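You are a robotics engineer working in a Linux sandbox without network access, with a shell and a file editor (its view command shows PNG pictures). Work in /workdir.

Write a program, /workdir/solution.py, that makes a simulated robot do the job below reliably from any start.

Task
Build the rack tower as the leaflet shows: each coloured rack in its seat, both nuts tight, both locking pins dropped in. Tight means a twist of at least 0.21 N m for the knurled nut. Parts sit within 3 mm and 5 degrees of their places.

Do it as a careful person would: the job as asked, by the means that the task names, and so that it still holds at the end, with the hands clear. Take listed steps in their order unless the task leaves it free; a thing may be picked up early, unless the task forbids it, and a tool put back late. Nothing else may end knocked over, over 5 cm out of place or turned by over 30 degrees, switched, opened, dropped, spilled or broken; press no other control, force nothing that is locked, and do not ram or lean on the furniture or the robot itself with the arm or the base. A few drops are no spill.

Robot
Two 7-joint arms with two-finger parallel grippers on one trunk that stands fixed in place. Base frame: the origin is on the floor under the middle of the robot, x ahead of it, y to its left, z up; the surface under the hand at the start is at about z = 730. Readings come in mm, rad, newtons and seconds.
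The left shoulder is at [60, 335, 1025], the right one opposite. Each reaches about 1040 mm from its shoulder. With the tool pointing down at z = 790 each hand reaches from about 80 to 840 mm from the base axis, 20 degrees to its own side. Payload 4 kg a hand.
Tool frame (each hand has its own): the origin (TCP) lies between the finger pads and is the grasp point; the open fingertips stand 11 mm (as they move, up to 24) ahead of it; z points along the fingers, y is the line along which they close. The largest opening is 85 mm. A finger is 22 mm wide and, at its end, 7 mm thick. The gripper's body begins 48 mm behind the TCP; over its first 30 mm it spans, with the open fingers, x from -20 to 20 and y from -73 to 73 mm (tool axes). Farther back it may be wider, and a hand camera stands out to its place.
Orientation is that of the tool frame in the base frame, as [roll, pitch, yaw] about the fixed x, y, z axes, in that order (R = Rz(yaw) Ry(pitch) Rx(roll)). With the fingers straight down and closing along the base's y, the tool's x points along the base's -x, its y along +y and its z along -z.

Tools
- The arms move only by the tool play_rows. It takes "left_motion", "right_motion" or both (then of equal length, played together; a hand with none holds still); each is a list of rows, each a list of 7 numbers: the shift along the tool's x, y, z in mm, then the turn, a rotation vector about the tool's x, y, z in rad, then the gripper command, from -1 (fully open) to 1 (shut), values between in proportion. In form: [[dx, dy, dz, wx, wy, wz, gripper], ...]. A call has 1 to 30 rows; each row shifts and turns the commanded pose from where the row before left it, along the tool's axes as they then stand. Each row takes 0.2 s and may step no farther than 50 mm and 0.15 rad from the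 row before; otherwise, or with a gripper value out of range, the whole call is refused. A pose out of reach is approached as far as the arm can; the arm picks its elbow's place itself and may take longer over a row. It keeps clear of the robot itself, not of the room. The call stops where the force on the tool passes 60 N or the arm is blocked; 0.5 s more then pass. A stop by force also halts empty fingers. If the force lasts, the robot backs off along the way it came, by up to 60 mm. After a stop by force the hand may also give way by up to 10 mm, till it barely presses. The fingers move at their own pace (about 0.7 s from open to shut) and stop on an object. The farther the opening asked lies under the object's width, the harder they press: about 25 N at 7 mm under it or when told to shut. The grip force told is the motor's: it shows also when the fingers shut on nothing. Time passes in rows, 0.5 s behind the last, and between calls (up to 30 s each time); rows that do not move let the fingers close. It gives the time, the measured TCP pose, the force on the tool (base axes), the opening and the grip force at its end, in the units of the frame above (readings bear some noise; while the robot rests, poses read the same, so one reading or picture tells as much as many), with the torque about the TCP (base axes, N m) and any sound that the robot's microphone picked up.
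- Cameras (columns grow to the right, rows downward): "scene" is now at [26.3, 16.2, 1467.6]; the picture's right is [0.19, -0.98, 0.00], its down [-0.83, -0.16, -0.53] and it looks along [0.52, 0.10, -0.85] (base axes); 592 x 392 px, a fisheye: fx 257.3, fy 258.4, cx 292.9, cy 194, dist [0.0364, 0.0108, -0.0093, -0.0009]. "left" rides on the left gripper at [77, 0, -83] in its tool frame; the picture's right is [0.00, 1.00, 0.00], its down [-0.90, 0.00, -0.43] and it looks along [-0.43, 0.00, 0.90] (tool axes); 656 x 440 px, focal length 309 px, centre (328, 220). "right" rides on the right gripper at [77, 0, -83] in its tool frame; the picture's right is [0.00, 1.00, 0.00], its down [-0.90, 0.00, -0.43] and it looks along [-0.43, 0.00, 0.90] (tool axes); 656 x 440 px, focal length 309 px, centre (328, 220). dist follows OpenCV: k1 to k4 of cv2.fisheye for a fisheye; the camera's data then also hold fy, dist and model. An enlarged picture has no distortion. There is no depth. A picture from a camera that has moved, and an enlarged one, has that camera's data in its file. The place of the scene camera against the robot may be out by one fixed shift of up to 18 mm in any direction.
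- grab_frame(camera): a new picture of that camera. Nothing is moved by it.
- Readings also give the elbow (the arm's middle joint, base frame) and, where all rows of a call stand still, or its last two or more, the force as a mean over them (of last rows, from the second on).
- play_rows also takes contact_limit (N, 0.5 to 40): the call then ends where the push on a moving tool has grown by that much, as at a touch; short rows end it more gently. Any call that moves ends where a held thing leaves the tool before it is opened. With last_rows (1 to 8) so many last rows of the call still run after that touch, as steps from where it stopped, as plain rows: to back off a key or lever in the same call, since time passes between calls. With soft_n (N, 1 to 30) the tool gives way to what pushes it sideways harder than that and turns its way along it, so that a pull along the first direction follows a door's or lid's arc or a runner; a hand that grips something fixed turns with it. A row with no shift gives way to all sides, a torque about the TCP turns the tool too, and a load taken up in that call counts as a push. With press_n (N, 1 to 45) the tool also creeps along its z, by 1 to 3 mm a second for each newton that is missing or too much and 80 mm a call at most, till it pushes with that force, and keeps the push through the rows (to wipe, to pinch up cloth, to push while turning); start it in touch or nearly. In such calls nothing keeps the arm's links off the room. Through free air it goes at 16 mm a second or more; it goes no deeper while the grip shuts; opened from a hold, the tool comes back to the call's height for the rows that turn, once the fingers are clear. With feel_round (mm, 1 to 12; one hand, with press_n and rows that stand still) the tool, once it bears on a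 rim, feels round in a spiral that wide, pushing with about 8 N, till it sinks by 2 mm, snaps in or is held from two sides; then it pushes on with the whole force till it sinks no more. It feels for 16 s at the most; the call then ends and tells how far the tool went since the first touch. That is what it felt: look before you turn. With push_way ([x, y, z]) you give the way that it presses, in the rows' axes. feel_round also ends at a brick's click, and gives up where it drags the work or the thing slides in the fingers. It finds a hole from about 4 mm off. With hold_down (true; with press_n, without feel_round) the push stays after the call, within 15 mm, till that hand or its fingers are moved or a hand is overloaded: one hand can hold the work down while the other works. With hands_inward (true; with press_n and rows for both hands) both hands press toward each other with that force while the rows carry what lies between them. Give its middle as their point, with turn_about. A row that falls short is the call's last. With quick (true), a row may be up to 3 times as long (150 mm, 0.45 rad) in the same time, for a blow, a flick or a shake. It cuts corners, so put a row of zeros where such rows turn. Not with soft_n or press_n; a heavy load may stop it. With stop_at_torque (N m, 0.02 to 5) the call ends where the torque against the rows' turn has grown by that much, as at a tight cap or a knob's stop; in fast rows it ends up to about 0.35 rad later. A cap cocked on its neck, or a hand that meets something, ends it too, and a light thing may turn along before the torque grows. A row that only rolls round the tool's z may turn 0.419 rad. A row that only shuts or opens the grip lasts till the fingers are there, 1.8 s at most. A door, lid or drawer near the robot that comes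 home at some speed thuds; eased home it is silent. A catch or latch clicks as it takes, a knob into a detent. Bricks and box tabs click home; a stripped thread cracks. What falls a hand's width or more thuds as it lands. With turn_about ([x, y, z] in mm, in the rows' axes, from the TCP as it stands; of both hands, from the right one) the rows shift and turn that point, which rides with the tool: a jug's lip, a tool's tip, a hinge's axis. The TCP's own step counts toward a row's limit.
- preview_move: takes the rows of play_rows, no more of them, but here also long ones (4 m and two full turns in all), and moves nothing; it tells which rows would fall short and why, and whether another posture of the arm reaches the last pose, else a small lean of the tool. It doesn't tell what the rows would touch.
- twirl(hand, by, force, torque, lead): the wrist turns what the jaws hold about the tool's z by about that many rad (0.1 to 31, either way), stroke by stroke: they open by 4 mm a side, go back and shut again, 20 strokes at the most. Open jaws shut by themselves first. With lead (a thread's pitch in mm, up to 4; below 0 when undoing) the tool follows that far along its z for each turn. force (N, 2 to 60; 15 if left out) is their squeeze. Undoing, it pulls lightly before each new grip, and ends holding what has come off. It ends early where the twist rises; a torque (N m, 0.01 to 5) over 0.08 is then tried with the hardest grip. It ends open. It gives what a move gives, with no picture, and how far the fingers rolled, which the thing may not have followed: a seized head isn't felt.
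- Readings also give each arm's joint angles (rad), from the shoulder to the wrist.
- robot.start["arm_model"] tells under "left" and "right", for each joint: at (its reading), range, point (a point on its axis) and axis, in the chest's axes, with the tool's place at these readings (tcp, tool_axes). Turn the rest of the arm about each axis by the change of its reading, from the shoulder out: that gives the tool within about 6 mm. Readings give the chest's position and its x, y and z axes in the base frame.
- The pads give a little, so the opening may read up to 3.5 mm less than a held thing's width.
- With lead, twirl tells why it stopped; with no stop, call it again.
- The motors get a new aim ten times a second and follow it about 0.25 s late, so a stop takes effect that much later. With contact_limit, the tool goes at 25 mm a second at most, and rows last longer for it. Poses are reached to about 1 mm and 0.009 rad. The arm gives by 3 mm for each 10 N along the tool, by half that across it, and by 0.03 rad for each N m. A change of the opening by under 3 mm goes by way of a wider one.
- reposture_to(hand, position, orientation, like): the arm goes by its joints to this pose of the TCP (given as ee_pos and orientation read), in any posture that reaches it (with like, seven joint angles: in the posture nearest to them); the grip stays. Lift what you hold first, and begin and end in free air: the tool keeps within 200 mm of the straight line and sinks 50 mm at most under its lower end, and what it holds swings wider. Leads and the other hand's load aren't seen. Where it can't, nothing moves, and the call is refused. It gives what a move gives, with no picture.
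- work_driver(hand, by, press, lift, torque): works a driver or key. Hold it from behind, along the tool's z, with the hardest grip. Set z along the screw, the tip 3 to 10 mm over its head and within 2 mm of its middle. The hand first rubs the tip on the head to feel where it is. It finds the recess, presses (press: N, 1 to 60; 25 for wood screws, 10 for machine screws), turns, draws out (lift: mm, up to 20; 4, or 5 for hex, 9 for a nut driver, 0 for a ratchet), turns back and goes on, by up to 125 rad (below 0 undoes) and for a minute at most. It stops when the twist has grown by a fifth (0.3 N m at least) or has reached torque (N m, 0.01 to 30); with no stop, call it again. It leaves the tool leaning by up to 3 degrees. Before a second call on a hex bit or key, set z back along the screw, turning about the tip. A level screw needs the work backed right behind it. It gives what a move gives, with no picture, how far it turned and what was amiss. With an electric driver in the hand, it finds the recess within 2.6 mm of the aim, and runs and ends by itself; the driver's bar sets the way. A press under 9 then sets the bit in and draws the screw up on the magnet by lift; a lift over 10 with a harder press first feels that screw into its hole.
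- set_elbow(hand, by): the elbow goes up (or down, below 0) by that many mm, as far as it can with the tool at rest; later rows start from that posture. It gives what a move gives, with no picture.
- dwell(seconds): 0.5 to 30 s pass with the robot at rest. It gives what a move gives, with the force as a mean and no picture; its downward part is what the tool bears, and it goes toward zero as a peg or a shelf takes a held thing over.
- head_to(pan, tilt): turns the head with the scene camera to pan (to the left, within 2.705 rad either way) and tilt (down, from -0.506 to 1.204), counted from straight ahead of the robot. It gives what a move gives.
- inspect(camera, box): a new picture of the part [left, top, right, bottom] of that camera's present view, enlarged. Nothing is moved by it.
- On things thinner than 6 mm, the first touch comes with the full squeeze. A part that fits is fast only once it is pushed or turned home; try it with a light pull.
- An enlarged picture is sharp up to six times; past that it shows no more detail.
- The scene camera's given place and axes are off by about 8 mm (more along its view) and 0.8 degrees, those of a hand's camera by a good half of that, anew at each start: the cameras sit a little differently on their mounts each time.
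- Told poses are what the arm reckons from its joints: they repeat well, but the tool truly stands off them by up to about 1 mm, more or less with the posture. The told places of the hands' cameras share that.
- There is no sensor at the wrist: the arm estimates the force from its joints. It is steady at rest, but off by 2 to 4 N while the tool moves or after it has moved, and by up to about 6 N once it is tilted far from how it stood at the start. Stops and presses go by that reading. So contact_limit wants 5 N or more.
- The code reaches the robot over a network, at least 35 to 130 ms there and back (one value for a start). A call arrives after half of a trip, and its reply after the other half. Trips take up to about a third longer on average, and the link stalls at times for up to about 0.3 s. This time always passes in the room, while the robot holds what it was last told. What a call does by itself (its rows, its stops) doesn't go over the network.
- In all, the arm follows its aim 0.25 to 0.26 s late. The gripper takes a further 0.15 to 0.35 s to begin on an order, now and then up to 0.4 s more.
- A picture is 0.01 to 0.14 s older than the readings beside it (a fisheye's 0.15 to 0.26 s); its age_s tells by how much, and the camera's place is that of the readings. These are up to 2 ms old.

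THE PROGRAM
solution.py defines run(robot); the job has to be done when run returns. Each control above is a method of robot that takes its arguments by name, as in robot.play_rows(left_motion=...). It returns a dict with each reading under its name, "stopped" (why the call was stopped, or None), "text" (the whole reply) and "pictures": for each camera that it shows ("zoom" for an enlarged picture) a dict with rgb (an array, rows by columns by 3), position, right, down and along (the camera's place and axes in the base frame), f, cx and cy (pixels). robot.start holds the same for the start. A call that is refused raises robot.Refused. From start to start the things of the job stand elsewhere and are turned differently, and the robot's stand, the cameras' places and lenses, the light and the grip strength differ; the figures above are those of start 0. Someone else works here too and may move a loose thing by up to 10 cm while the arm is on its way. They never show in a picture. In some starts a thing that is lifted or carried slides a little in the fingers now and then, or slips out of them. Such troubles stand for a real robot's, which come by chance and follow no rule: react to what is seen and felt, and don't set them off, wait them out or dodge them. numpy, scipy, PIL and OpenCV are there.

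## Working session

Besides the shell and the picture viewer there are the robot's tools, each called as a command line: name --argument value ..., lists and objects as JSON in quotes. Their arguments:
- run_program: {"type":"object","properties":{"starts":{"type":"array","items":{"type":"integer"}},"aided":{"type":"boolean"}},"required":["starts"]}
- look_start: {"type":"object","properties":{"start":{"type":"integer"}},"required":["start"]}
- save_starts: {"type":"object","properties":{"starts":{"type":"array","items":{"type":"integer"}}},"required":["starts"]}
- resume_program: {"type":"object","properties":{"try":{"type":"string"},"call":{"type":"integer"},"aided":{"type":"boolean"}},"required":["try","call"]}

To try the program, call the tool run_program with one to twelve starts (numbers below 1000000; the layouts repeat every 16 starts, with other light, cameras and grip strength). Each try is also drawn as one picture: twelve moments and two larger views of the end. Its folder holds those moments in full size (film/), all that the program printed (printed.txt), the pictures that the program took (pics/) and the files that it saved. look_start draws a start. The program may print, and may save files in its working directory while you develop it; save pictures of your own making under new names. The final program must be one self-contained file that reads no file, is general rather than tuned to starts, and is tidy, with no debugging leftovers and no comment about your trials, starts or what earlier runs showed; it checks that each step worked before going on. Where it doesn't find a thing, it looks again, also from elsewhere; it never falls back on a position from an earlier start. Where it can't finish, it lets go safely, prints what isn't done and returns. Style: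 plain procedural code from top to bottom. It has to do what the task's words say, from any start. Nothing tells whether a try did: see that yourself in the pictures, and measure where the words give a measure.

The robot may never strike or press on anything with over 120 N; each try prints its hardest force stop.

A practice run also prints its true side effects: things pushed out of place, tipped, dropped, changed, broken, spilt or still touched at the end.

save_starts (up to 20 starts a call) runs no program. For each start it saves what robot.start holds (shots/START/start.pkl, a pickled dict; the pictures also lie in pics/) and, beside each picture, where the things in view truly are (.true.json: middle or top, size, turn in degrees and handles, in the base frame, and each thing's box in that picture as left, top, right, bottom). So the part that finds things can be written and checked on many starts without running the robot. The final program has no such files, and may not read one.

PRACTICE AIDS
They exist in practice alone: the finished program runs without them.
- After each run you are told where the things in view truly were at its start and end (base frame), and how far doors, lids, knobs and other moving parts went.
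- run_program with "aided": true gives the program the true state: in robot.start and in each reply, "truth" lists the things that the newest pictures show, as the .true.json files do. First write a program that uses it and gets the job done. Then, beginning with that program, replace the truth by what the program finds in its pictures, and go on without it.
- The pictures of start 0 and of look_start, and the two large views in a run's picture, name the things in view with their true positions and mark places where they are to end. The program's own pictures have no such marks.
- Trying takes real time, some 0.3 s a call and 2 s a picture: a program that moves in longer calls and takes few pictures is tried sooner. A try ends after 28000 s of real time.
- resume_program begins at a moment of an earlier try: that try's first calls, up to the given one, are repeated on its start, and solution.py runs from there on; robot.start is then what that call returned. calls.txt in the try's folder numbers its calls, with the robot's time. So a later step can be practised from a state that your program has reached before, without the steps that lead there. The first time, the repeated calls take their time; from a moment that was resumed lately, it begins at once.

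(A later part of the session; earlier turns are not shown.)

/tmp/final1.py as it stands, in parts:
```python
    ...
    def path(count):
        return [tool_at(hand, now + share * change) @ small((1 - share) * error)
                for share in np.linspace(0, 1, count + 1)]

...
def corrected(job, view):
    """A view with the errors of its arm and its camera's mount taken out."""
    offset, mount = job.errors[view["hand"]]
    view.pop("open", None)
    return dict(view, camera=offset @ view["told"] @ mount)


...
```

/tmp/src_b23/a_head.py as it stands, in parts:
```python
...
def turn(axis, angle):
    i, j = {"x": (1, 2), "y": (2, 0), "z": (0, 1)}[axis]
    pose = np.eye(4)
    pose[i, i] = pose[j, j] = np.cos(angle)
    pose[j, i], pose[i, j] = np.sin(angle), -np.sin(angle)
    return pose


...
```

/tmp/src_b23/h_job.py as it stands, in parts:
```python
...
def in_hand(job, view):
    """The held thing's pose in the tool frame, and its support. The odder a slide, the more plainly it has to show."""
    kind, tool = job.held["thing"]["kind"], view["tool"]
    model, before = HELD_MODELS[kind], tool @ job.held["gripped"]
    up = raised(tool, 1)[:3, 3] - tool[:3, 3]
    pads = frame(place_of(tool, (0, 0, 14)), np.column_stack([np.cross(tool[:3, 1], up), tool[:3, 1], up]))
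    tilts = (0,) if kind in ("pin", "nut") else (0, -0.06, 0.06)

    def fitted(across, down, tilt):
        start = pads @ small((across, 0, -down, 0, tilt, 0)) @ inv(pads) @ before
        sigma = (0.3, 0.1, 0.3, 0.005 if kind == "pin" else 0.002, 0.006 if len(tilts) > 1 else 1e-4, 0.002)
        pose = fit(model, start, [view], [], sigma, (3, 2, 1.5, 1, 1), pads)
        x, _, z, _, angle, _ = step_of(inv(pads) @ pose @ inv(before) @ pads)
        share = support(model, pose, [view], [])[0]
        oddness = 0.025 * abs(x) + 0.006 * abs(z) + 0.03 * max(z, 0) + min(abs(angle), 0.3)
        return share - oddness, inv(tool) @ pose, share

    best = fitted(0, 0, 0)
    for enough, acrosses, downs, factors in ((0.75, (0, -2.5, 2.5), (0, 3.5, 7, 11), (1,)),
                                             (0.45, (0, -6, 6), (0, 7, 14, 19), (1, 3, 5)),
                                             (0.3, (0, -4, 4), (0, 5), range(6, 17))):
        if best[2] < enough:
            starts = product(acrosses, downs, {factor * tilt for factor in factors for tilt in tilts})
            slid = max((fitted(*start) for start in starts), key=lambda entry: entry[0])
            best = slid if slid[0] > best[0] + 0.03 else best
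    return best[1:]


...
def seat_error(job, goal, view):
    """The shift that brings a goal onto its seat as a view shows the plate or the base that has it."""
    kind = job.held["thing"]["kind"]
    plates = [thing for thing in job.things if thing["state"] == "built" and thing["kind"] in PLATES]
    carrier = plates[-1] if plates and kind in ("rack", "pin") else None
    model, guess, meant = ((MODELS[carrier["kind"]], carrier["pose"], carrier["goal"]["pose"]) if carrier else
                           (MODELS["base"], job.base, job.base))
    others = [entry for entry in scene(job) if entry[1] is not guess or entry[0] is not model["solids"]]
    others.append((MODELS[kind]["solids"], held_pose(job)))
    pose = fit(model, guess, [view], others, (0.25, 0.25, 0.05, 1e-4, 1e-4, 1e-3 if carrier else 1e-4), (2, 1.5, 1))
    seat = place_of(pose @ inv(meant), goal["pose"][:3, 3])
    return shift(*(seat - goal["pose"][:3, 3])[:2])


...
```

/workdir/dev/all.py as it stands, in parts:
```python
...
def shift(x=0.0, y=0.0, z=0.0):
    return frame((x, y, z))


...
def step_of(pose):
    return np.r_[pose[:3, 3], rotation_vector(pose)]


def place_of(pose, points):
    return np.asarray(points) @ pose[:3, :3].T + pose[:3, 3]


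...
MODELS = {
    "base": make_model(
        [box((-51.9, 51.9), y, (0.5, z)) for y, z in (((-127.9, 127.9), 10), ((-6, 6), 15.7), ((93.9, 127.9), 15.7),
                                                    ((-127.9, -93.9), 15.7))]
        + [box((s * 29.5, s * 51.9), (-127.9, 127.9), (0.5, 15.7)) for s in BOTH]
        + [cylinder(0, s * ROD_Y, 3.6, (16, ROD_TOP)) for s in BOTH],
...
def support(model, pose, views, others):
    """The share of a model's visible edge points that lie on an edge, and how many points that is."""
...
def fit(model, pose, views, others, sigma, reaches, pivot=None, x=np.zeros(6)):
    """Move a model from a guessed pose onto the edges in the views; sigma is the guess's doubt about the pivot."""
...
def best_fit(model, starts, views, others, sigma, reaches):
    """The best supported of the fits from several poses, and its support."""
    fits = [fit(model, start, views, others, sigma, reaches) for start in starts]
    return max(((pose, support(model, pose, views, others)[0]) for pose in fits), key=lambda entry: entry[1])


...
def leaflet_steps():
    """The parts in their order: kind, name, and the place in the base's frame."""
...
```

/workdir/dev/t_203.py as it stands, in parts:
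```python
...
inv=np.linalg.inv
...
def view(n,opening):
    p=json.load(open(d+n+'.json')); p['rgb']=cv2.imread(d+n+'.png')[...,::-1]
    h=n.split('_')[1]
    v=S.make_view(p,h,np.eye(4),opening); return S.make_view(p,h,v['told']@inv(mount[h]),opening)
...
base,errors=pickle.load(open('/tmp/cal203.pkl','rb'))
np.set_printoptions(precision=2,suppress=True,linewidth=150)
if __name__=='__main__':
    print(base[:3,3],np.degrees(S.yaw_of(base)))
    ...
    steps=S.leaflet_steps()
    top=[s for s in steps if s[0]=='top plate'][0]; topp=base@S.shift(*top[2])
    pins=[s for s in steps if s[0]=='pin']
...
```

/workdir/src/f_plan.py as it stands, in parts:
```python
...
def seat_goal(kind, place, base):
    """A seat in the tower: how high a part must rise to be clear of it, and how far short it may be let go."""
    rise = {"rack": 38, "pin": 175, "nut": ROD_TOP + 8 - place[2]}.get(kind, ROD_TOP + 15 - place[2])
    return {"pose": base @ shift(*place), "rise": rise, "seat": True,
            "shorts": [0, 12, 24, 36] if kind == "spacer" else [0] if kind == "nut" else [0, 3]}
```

View /tmp/p203b.png

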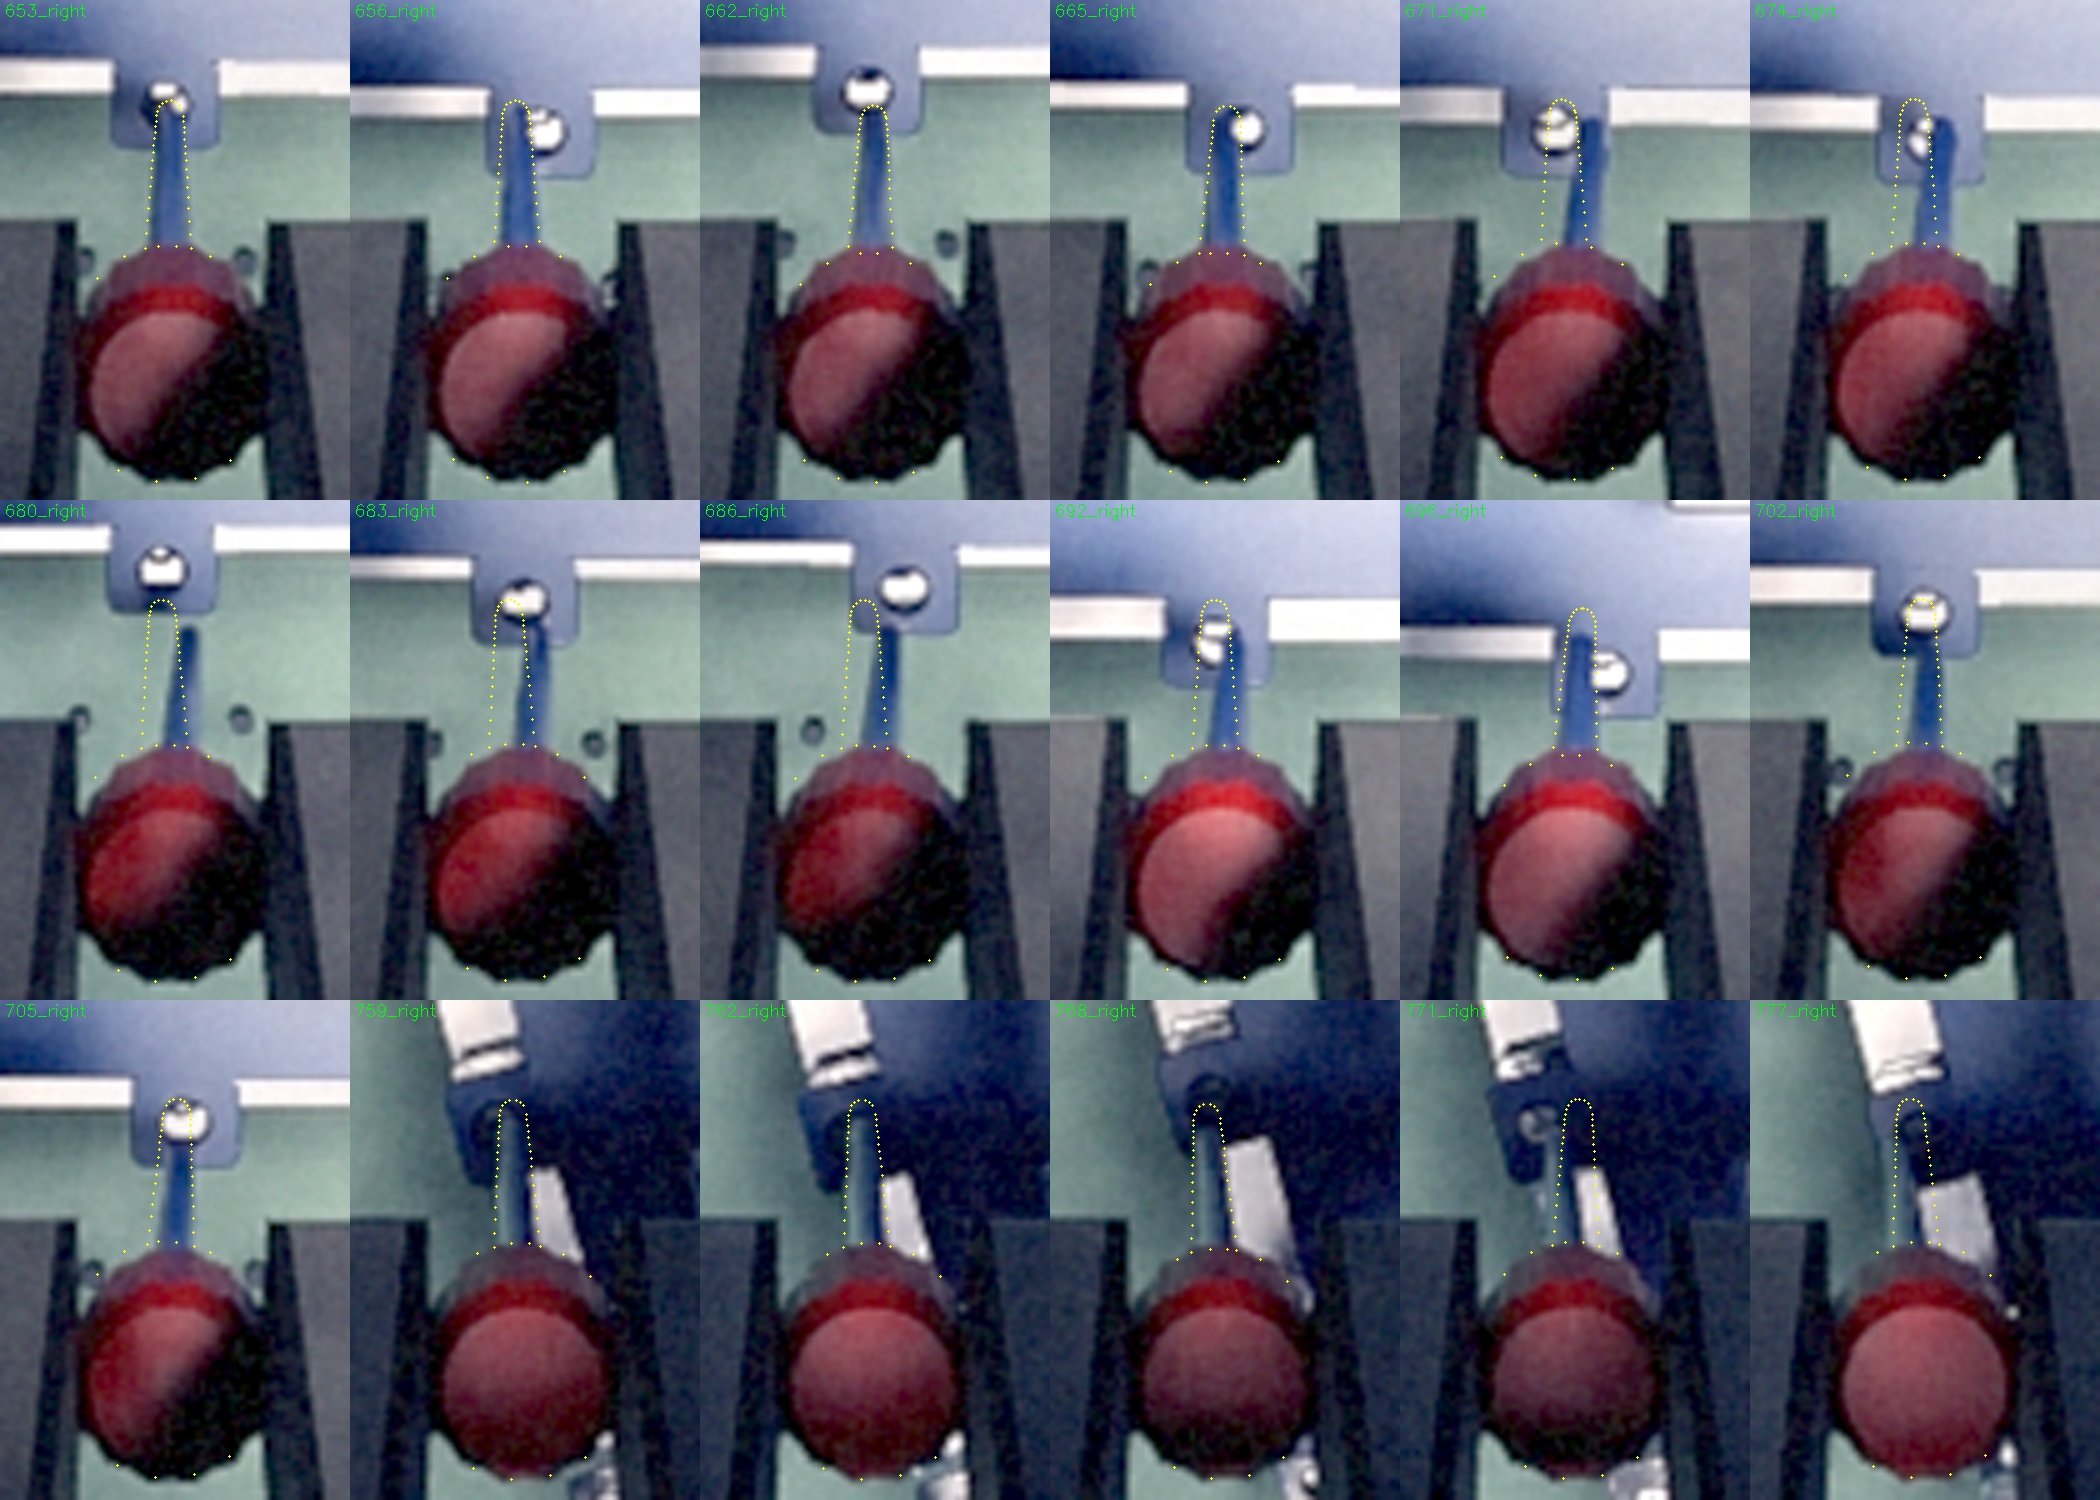

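```bash
cd /workdir; python3 - <<'E'
import cv2, numpy as np, glob, os
d='runs/024_start203/pics/'
names=sorted((os.path.basename(f)[:-4] for f in glob.glob(d+'*.png')),key=lambda n:int(n.split('_')[0]))
names=[n for n in names if 300<int(n.split('_')[0])<530]
print(len(names))
ims=[]
for n in names[:48]:
    im=cv2.resize(cv2.imread(d+n+'.png'),(262,176),interpolation=cv2.INTER_AREA)
    cv2.putText(im,n,(4,16),0,0.55,(0,255,255),1)
    ims.append(im)
while len(ims)%8: ims.append(ims[0]*0)
cv2.imwrite('/tmp/p203.png',np.vstack([np.hstack(ims[i:i+8]) for i in range(0,len(ims),8)]))
E
sed -n '/^def new_thing/,/^def sweep/p' src/h_job.py;  sed -n '/^def best_fit/,/^def edge_on/p' src/e_find.py
```

```text
42
def new_thing(kind, pose, share, fallen):
    return {"kind": kind, "name": kind, "pose": pose, "support": share, "fallen": fallen, "state": "loose"}


def forget(job, thing):
    job.things = [other for other in job.things if other is not thing]


def miscoloured(job, thing, views):
    """Whether another colour than its own plainly shows where a rack is thought to stand."""
    return (thing["kind"] == "rack" and lean_of(thing["pose"]) < 0.3
            and likeness(tone_of(MODELS["rack"], thing["pose"], views, scene(job, thing)), thing["name"][:-5]) < -0.2)


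def named_racks(job, racks, views):
    """Those of some newly found racks that have one of the missing colours, named after it."""
    colours, costs = missing_colours(job), []
    for rack in racks:
        tone = tone_of(MODELS["rack"], rack["pose"], showing(views, middle_of(rack), 6), scene(job))
        trust = 1 + rack["support"] - 0.25 * doubtful("rack", rack["pose"])
        costs.append([(norm(tone / tone.max() - COLOURS[colour]) - trust) * (likeness(tone, colour) > -0.08)
                      for colour in colours])
    pairs = zip(*linear_sum_assignment(costs)) if racks else ()
    return [dict(racks[row], name=colours[column] + " rack") for row, column in pairs if costs[row][column] < 0]


def take_stock(job, views, area=AREA, fallen=False):
    """Forget the loose things in an area that the views don't bear out, and look there for all that are missing."""
    for thing in loose(job):
        middle = middle_of(thing)
        if ((area[0] + 30 < middle[:2]) & (middle[:2] < area[1] - 30)).all():
            near = showing(views, middle, 3)
            share, count = support(MODELS[thing["kind"]], thing["pose"], near, scene(job, thing))
            if count > 40 and (share < 0.35 or miscoloured(job, thing, near)):
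                forget(job, thing)
    for slot in job.board @ np.array(HOLDER):
        if "pin" in missing(job) and all(apart(thing["pose"], slot)[0] > 20 for thing in job.things):
            pose, share = refine("pin", slot, views, scene(job))
            if share > 0.45:
                job.things.append(new_thing("pin", pose, share, False))
    for colour in missing_colours(job) if fallen else ():
        standing = [entry for entry in find_things({"rack": 1}, [colour], views, scene(job), area) if entry[2] > 0.6]
        for entry in standing or (fallen_rack(colour, views, scene(job)) if colour != "white" else []):
            job.things.append(dict(new_thing(*entry, fallen), name=colour + " rack"))
    found = [new_thing(*entry, fallen)
             for entry in find_things(missing(job), missing_colours(job), views, scene(job), area, fallen)]
    job.things += named_racks(job, [thing for thing in found if thing["kind"] == "rack"], views)
    job.things += [thing for thing in found if thing["kind"] != "rack"]


def sweep(job, hand, wish=(None, 24, 410)):
def best_fit(model, starts, views, others, sigma, reaches):
    """The best supported of the fits from several poses, and its support."""
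    fits = [fit(model, start, views, others, sigma, reaches) for start in starts]
    return max(((pose, support(model, pose, views, others)[0]) for pose in fits), key=lambda entry: entry[1])


def edge_on(pose, view):
```

View /tmp/p203.png

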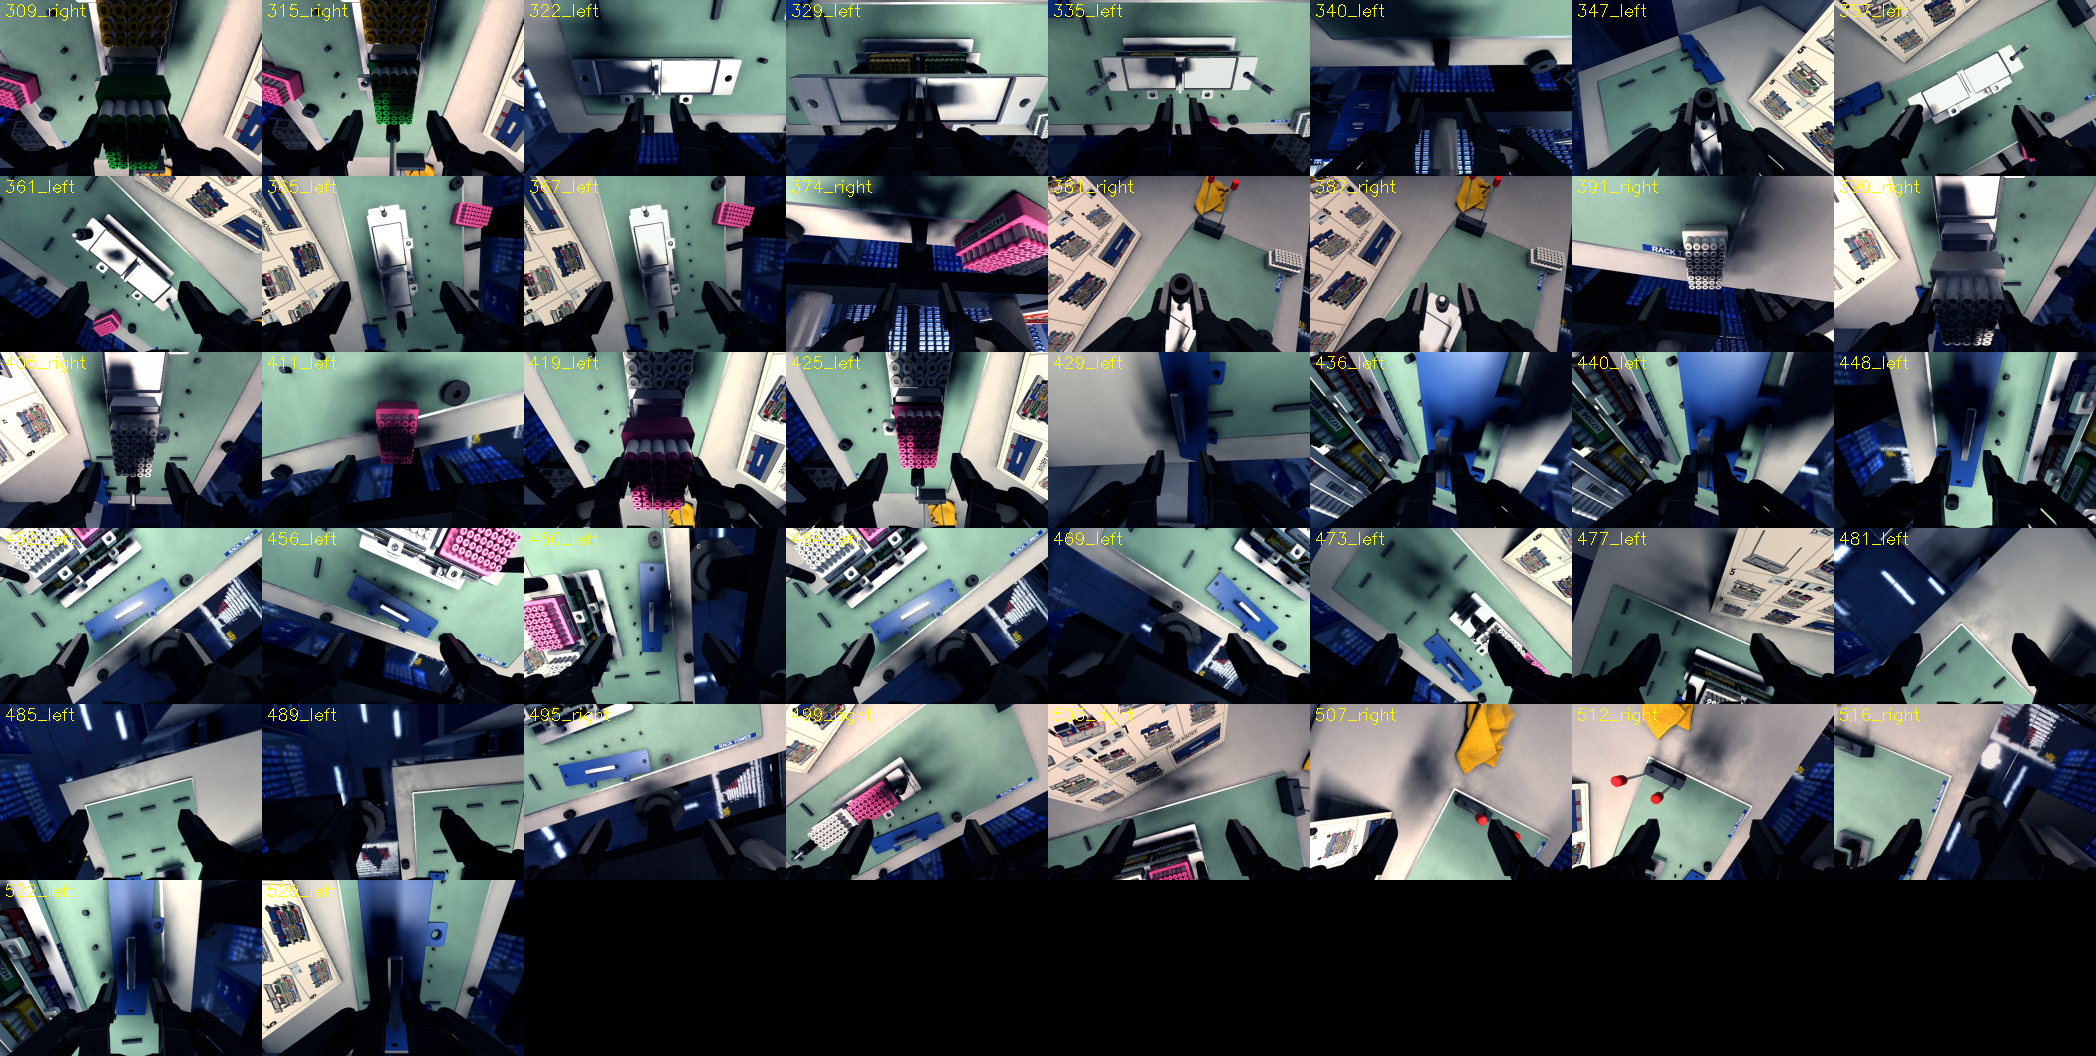

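```bash
cd /workdir; cat > dev/t_203b.py <<'E'
exec(open('dev/t_203.py').read().split("if __name__")[0])
names=sorted((os.path.basename(f)[:-4] for f in glob.glob(d+'*.png')),key=lambda n:int(n.split('_')[0]))
names=[n for n in names if 525<int(n.split('_')[0])<650 or 715<int(n.split('_')[0])<755]
job=SimpleNamespace(errors=errors)
steps=S.leaflet_steps()
top=[s for s in steps if s[0]=='top plate'][0]; topp=base@S.shift(*top[2])
tower=[(S.MODELS[k]['solids'],base@S.shift(*p)) for k,_,p in steps if k not in('pin','nut','top plate')]
ims=[]
for n in names:
    v=S.corrected(job,view(n,85))
    pl=S.fit(S.MODELS['top plate'],topp,[v],tower,(1,1,0.1,0.002,0.002,0.01),(4,3,2,1.5,1))
    b=S.fit(S.MODELS['base'],base,[v],tower+[(S.MODELS['top plate']['solids'],topp),(S.BOARD,base)],(3,3,0.05,1e-4,1e-4,0.02),(4,3,2,1.5,1))
    print(n,'plate',S.step_of(inv(topp)@pl)*[1,1,1,57,57,57],np.array(S.support(S.MODELS['top plate'],pl,[v],tower)),'base',S.step_of(inv(base)@b)[[0,1,5]]*[1,1,57],np.array(S.support(S.MODELS['base'],b,[v],tower+[(S.MODELS['top plate']['solids'],topp),(S.BOARD,base)])))
    im=cv2.resize(cv2.imread(d+n+'.png'),(328,220),interpolation=cv2.INTER_AREA)
    cv2.putText(im,n,(4,16),0,0.55,(0,255,255),1); ims.append(im)
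while len(ims)%6: ims.append(ims[0]*0)
cv2.imwrite('/tmp/p203.png',np.vstack([np.hstack(ims[i:i+6]) for i in range(0,len(ims),6)]))
E
python3 dev/t_203b.py
```

```text
529_left plate [-0.62 -0.76 -0.01 -0.03 -0.01 -0.4 ] [  0.15 237.  ] base [ 1.07 -2.17 -0.31] [ 0.34 22.  ]
535_left plate [-0.1  -0.16  0.   -0.03 -0.05  0.85] [  0.56 237.  ] base [ 0.14  0.57 -0.04] [ 0.46 22.  ]
539_left plate [ 1.65 -0.11  0.01  0.01  0.01 -0.59] [  0.79 268.  ] base [0.03 0.17 0.01] [  0.92 153.  ]
544_left plate [ 0.96  0.14  0.04 -0.05  0.03 -0.02] [  0.65 296.  ] base [ 0.29 -0.01  0.02] [  0.89 109.  ]
548_left plate [ 0.  0.  0. -0. -0.  0.] [0. 0.] base [ 0.6   0.5  -0.31] [ 0.33 41.  ]
555_left plate [ 1.94 -0.44  0.04  0.01 -0.06 -0.76] [  0.49 181.  ] base [0.64 0.27 0.13] [  0.61 172.  ]
570_left plate [-0.28  0.12  0.01  0.01 -0.03 -0.08] [  0.8 266. ] base [-0.09  0.45  0.01] [ 0.83 74.  ]
574_left plate [ 0.    0.12  0.   -0.06  0.03  0.19] [  0.64 284.  ] base [ 0.2  -0.07 -0.  ] [  0.82 190.  ]
578_left plate [ 0.11 -0.42 -0.03 -0.01  0.08  0.18] [  0.64 263.  ] base [ 0.29  0.04 -0.08] [ 0.83 60.  ]
584_right plate [ 0.  0.  0. -0. -0.  0.] [0. 0.] base [0. 0. 0.] [0. 0.]
588_right plate [ 0.  0.  0. -0. -0.  0.] [0. 0.] base [ 0.31 -0.33  0.04] [  0.61 232.  ]
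592_right plate [ 0.  0.  0. -0. -0.  0.] [0. 0.] base [ 1.69 -1.43  0.59] [  0.61 158.  ]
596_right plate [ 0.  0.  0. -0. -0.  0.] [0. 0.] base [0. 0. 0.] [0. 0.]
600_right plate [ 0.  0.  0. -0. -0.  0.] [0. 0.] base [-0.28  0.1  -0.13] [  0.67 188.  ]
604_right plate [ 0.  0.  0. -0. -0.  0.] [0. 0.] base [ 0.88  3.6  -0.13] [ 0.41 15.  ]
612_right plate [-0.57 -0.43 -0.04 -0.01 -0.01  0.05] [  0.65 161.  ] base [ 0.53 -0.67 -0.08] [  0.58 178.  ]
625_right plate [ 0.  0.  0. -0. -0.  0.] [0. 0.] base [ 0.6  -0.28 -0.02] [ 0.68 84.  ]
629_right plate [ 0.  0.  0. -0. -0.  0.] [0. 0.] base [-0.27  0.11  0.54] [ 0.66 92.  ]
634_right plate [ 0.  0.  0. -0. -0.  0.] [0. 0.] base [ 1.46 -0.7  -0.33] [ 0.54 29.  ]
638_right plate [ 0.  0.  0. -0. -0.  0.] [0. 0.] base [ 1.96 -2.84 -0.44] [ 0.7 95. ]
642_right plate [ 0.  0.  0. -0. -0.  0.] [0. 0.] base [-1.86  0.01  1.3 ] [ 0.55 61.  ]
646_right plate [ 0.  0.  0. -0. -0.  0.] [0. 0.] base [-0.87  0.14  0.28] [  0.54 132.  ]
719_right plate [-0.24  0.54 -0.01 -0.03  0.02  0.04] [  0.76 247.  ] base [-0.25  0.69  0.06] [ 0.78 68.  ]
723_right plate [-0.44 -0.08 -0.02 -0.03  0.04 -0.03] [  0.63 302.  ] base [ 0.   -0.36  0.12] [  0.71 108.  ]
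727_right plate [ 0.11 -0.24 -0.06 -0.02 -0.11 -0.13] [  0.68 267.  ] base [ 0.34 -0.01 -0.04] [  0.8 179. ]
731_right plate [ 0.  0.  0. -0. -0.  0.] [0. 0.] base [ 0.41 -3.02  0.12] [  0.76 214.  ]
735_right plate [ 0.  0.  0. -0. -0.  0.] [0. 0.] base [ 1.77  0.14 -0.27] [ 0.61 92.  ]
739_right plate [ 0.  0.  0. -0. -0.  0.] [0. 0.] base [0. 0. 0.] [0. 0.]
743_right plate [ 0.  0.  0. -0. -0.  0.] [0. 0.] base [ 0.07 -2.14 -0.08] [ 0.64 73.  ]
747_right plate [ 0.  0.  0. -0. -0.  0.] [0. 0.] base [-0.76  0.4   0.67] [ 0.67 83.  ]
752_right plate [ 0.  0.  0. -0. -0.  0.] [0. 0.] base [ 0.96 -0.71 -0.05] [ 0.62 50.  ]
```

View /tmp/p203.png

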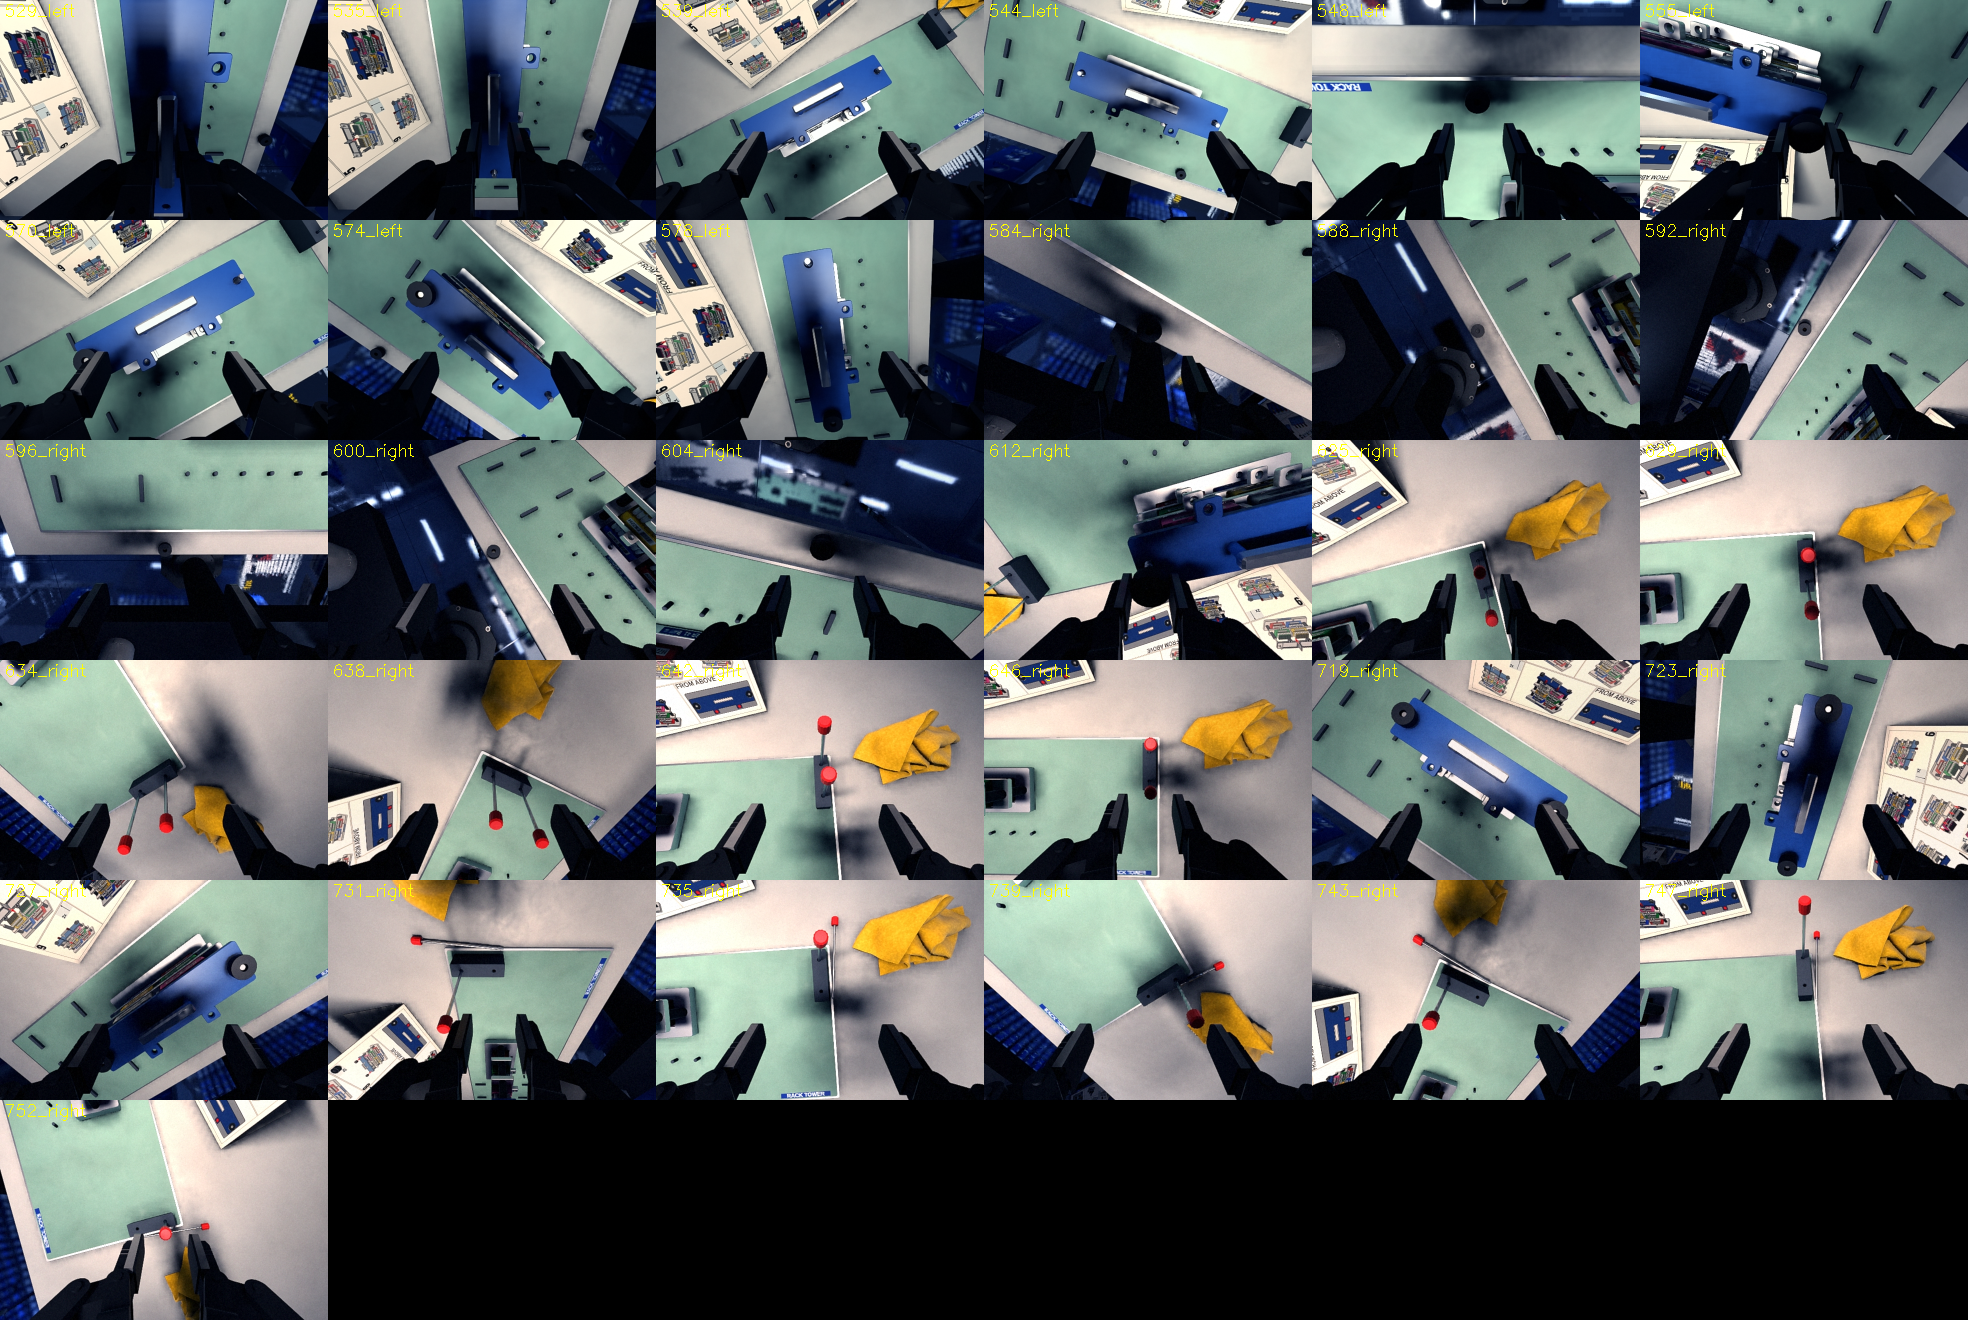

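```bash
cd /workdir; cat > dev/t_203c.py <<'E'
exec(open('dev/t_203.py').read().split("if __name__")[0])
job=SimpleNamespace(errors=errors)
steps=S.leaflet_steps()
top=[s for s in steps if s[0]=='top plate'][0]; topp=base@S.shift(*top[2])
tower=[(S.MODELS[k]['solids'],base@S.shift(*p)) for k,_,p in steps if k not in('pin','nut','top plate')]+[(S.BOARD,base),(S.MODELS['base']['solids'],base)]
M=S.MODELS['top plate']
vs=[S.corrected(job,view(n,o)) for n,o in (('535_left',20),('539_left',85),('544_left',85))]
sh=lambda p:S.step_of(inv(topp)@p)*[1,1,1,57,57,57]
for k in (1,3):
    pl=S.fit(M,topp,vs[:k],tower,(1,1,0.1,0.002,0.002,0.01),(4,3,2,1.5,1)); print(k,sh(pl),S.support(M,pl,vs[:k],tower))
starts=[S.shift(z=z)@topp for z in np.arange(0,S.seat_goal('top plate',top[2],base)['rise'],6)]
hi,b=S.best_fit(M,starts,vs,tower,(2,2,3,0.03,0.03,0.03),(4,3,2,1.5,1)); print('higher',sh(hi),b)
pins=[s for s in steps if s[0]=='pin']
for pose in (pl,hi):
    print(S.place_of(pose@inv(topp),S.place_of(base,pins[0][2]))-S.place_of(base,pins[0][2]))
E
python3 dev/t_203c.py; sed -n '/^def leaflet_steps/,$p' src/f_plan.py
```

```text
1 [ 0.03 -0.05  0.04  0.   -0.14  0.68] (np.float64(0.694422210547517), 156)
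3 [ 1.02 -0.06  0.    0.04  0.28 -0.04] (np.float64(0.6535760064035592), 696)
higher [ 0.76 -0.44  2.79  1.78  1.43  0.04] 0.7892080481152288
[0.32 0.09 0.23]
[-3.06  4.23  5.42]
def leaflet_steps():
    """The parts in their order: kind, name, and the place in the base's frame."""
    steps, z = [], BASE_TOP
    for colours, pocket, (cover, thickness) in zip(LEVELS, POCKETS, COVERS):
        steps += [("spacer", "spacer", (0, side * ROD_Y, z)) for side in BOTH]
        steps += [("rack", colour + " rack", (0, side * SEAT_Y, z - pocket)) for colour, side in zip(colours, BOTH)]
        steps.append((cover, cover, (0, 0, z + SPACER)))
        z += SPACER + thickness
    steps += [("nut", "nut", (0, side * ROD_Y, z)) for side in BOTH]
    return steps + [("pin", "pin", (PIN_X, side * SEAT_Y, z - 160)) for side in BOTH]


def seat_goal(kind, place, base):
    """A seat in the tower: how high a part must rise to be clear of it, and how far short it may be let go."""
    rise = {"rack": 38, "pin": 175, "nut": ROD_TOP + 8 - place[2]}.get(kind, ROD_TOP + 15 - place[2])
    return {"pose": base @ shift(*place), "rise": rise, "seat": True,
            "shorts": [0, 12, 24, 36] if kind == "spacer" else [0] if kind == "nut" else [0, 3]}
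```

```bash
cd /workdir; cp -r src /tmp/src_final1; python3 - <<'E'
p='src/h_job.py'; s=open(p).read()
old='''    pose = fit(model, guess, [view], others, (0.25, 0.25, 0.05, 1e-4, 1e-4, 1e-3 if carrier else 1e-4), (2, 1.5, 1))
    seat = place_of(pose @ inv(meant), goal["pose"][:3, 3])
    return shift(*(seat - goal["pose"][:3, 3])[:2])
'''
new='''    sigma = (0.25, 0.25, 0.05, 1e-4, 1e-4, 1e-3 if carrier else 1e-4)
    pose = best_fit(model, [guess, meant], [view], others, sigma, (2, 1.5, 1))[0]
    seat = np.r_[goal["pose"][:2, 3], meant[2, 3]]
    return shift(*(place_of(pose @ inv(meant), seat) - seat)[:2])
'''
assert old in s; s=s.replace(old,new)
old=s[s.index('    tilts = (0,) if kind in ("pin", "nut")'):s.index('    best = fitted(0, 0, 0)')]
new='''    # A pin shows how it has swung toward a finger, other things how they have swung between the fingers.
    axis, swing = ("x", 0.008) if kind == "pin" else ("y", 0 if kind == "nut" else 0.06)
    sigma = (0.3, 0.1, 0.3, 0.005 if axis == "x" else 0.002, 0.006 if axis == "y" and swing else 1e-4, 0.002)

    def fitted(across, down, tilt):
        start = pads @ shift(across, 0, -down) @ turn(axis, tilt) @ inv(pads) @ before
        pose = fit(model, start, [view], [], sigma, (3, 2, 1.5, 1, 1), pads)
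        x, _, z, _, angle, _ = step_of(inv(pads) @ pose @ inv(before) @ pads)
        share = support(model, pose, [view], [])[0]
        oddness = 0.025 * abs(x) + 0.006 * abs(z) + 0.03 * max(z, 0) + min(abs(angle), 0.3)
        return share - oddness - abs(tilt) * (axis == "x"), inv(tool) @ pose, share

'''
s=s.replace(old,new)
old='{factor * tilt for factor in factors for tilt in tilts}'
assert old in s; s=s.replace(old,'{factor * tilt for factor in factors for tilt in (0, -swing, swing)}')
open(p,'w').write(s)
E
sed -n '/^def small/,/^def rotation_vector/p' src/a_head.py; cat dev/mk.py; python3 dev/mk.py final; cp solution.py /tmp/final2.py; SOL=/tmp/final2.py python3 dev/t_203.py
```

```text
def small(step):
    """The pose of a shift and a rotation vector."""
    return frame(step[:3], cv2.Rodrigues(np.asarray(step[3:], float))[0])


def rotation_vector(axes):
import sys,glob
# mk.py [final] | [last=N] [from=runs/xxx step=N]
a=dict(x.split('=') for x in sys.argv[1:] if '=' in x); src=''.join(open(f).read() for f in sorted(glob.glob('/workdir/src/*.py')))
if 'final' not in sys.argv:
    R={}
    if 'last' in a: R['last']=int(a['last'])
    if 'inject' in a: R['inject']=open(a['inject']).read()
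    if 'from' in a:
        R['state']=open(f"{a['from']}/step{a['step']}.pkl",'rb').read(); R['step']=int(a['step'])-1
        print([l for l in open(a['from']+'/log.txt') if f"== step {a['step']} " in l])
    src+=f'\nRESUME={R!r}\n'+open('/workdir/dev/debug.py').read()
open('/workdir/solution.py','w').write(src); compile(src,'solution.py','exec')
[620.58  30.86 738.  ] 0.07294852119570638
left [0.11 0.59 0.58] [-2.28  5.47  1.64 -1.73  1.1   1.69]
right [-0.09 -0.59  0.01] [-1.42 -4.2   3.49 -9.58 -6.44 -2.87]
653_right lean 24.0 tip in tool [-71.09   1.22 174.66] nominal [-70.59  -0.   174.95] share 0.76 plate [0.38 0.07] tip-hole [ 0.09 -0.69 25.15]
656_right lean 24.5 tip in tool [-71.13   0.51 174.69] nominal [-70.59  -0.   174.95] share 0.64 plate [0.35 0.07] tip-hole [ 5.46  5.04 23.25]
662_right lean 23.2 tip in tool [-73.95   1.95 177.54] nominal [-70.59  -0.   174.95] share 0.83 plate [0.53 0.24] tip-hole [-4.11 -1.11 20.81]
665_right lean 23.6 tip in tool [-70.99  -3.24 174.67] nominal [-70.59  -0.   174.95] share 0.60 plate [ 0.38 -0.16] tip-hole [ 4.76  8.73 22.58]
671_right lean 25.4 tip in tool [-70.87  -0.21 174.65] nominal [-70.59  -0.   174.95] share 0.45 plate [-0.06  0.01] tip-hole [ 5.68 -1.01 24.61]
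674_right lean 25.4 tip in tool [-73.75   5.35 173.31] nominal [-70.59  -0.   174.95] share 0.70 plate [0.34 0.19] tip-hole [ 3.69 -1.45 23.43]
680_right lean 22.0 tip in tool [-76.24   4.93 172.5 ] nominal [-70.59  -0.   174.95] share 0.66 plate [0.37 0.12] tip-hole [-12.02  -4.88  23.78]
683_right lean 22.5 tip in tool [-68.99   3.46 175.45] nominal [-70.59  -0.   174.95] share 0.45 plate [ 0.11 -0.14] tip-hole [ 2.59 -0.59 26.56]
686_right lean 22.0 tip in tool [-73.23   4.42 173.78] nominal [-70.59  -0.   174.95] share 0.46 plate [ 0.27 -0.17] tip-hole [-4.93  3.78 23.3 ]
692_right lean 26.3 tip in tool [-73.65   3.28 173.28] nominal [-70.59  -0.   174.95] share 0.53 plate [0.07 0.1 ] tip-hole [ 4.24 -2.63 24.46]
696_right lean 26.3 tip in tool [-73.87   3.81 177.43] nominal [-70.59  -0.   174.95] share 0.65 plate [ 0.11 -0.02] tip-hole [11.86  4.78 20.45]
702_right lean 24.5 tip in tool [-70.78   1.59 174.67] nominal [-70.59  -0.   174.95] share 0.42 plate [0.22 0.25] tip-hole [ 2.    0.84 24.1 ]
705_right lean 24.0 tip in tool [-70.71   2.55 174.71] nominal [-70.59  -0.   174.95] share 0.50 plate [ 0.35 -0.11] tip-hole [ 3.57  2.06 23.15]
759_right lean 24.5 tip in tool [-71.35  -0.66 174.49] nominal [-70.59  -0.   174.95] share 0.62 plate [-0.04  0.13] tip-hole [ 3.3   3.08 21.45]
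762_right lean 24.4 tip in tool [-71.37  -0.8  174.5 ] nominal [-70.59  -0.   174.95] share 0.55 plate [-0.04 -0.09] tip-hole [ 3.16  5.37 23.85]
768_right lean 23.5 tip in tool [-74.04  -1.81 177.36] nominal [-70.59  -0.   174.95] share 0.63 plate [0.02 0.23] tip-hole [-1.83 -2.39 19.76]
771_right lean 23.8 tip in tool [-74.04  -3.15 177.32] nominal [-70.59  -0.   174.95] share 0.54 plate [0.21 0.28] tip-hole [ 1.93  2.45 20.33]
777_right lean 25.6 tip in tool [-71.25  -6.51 174.37] nominal [-70.59  -0.   174.95] share 0.57 plate [0.18 0.26] tip-hole [-5.8   7.72 24.12]
```

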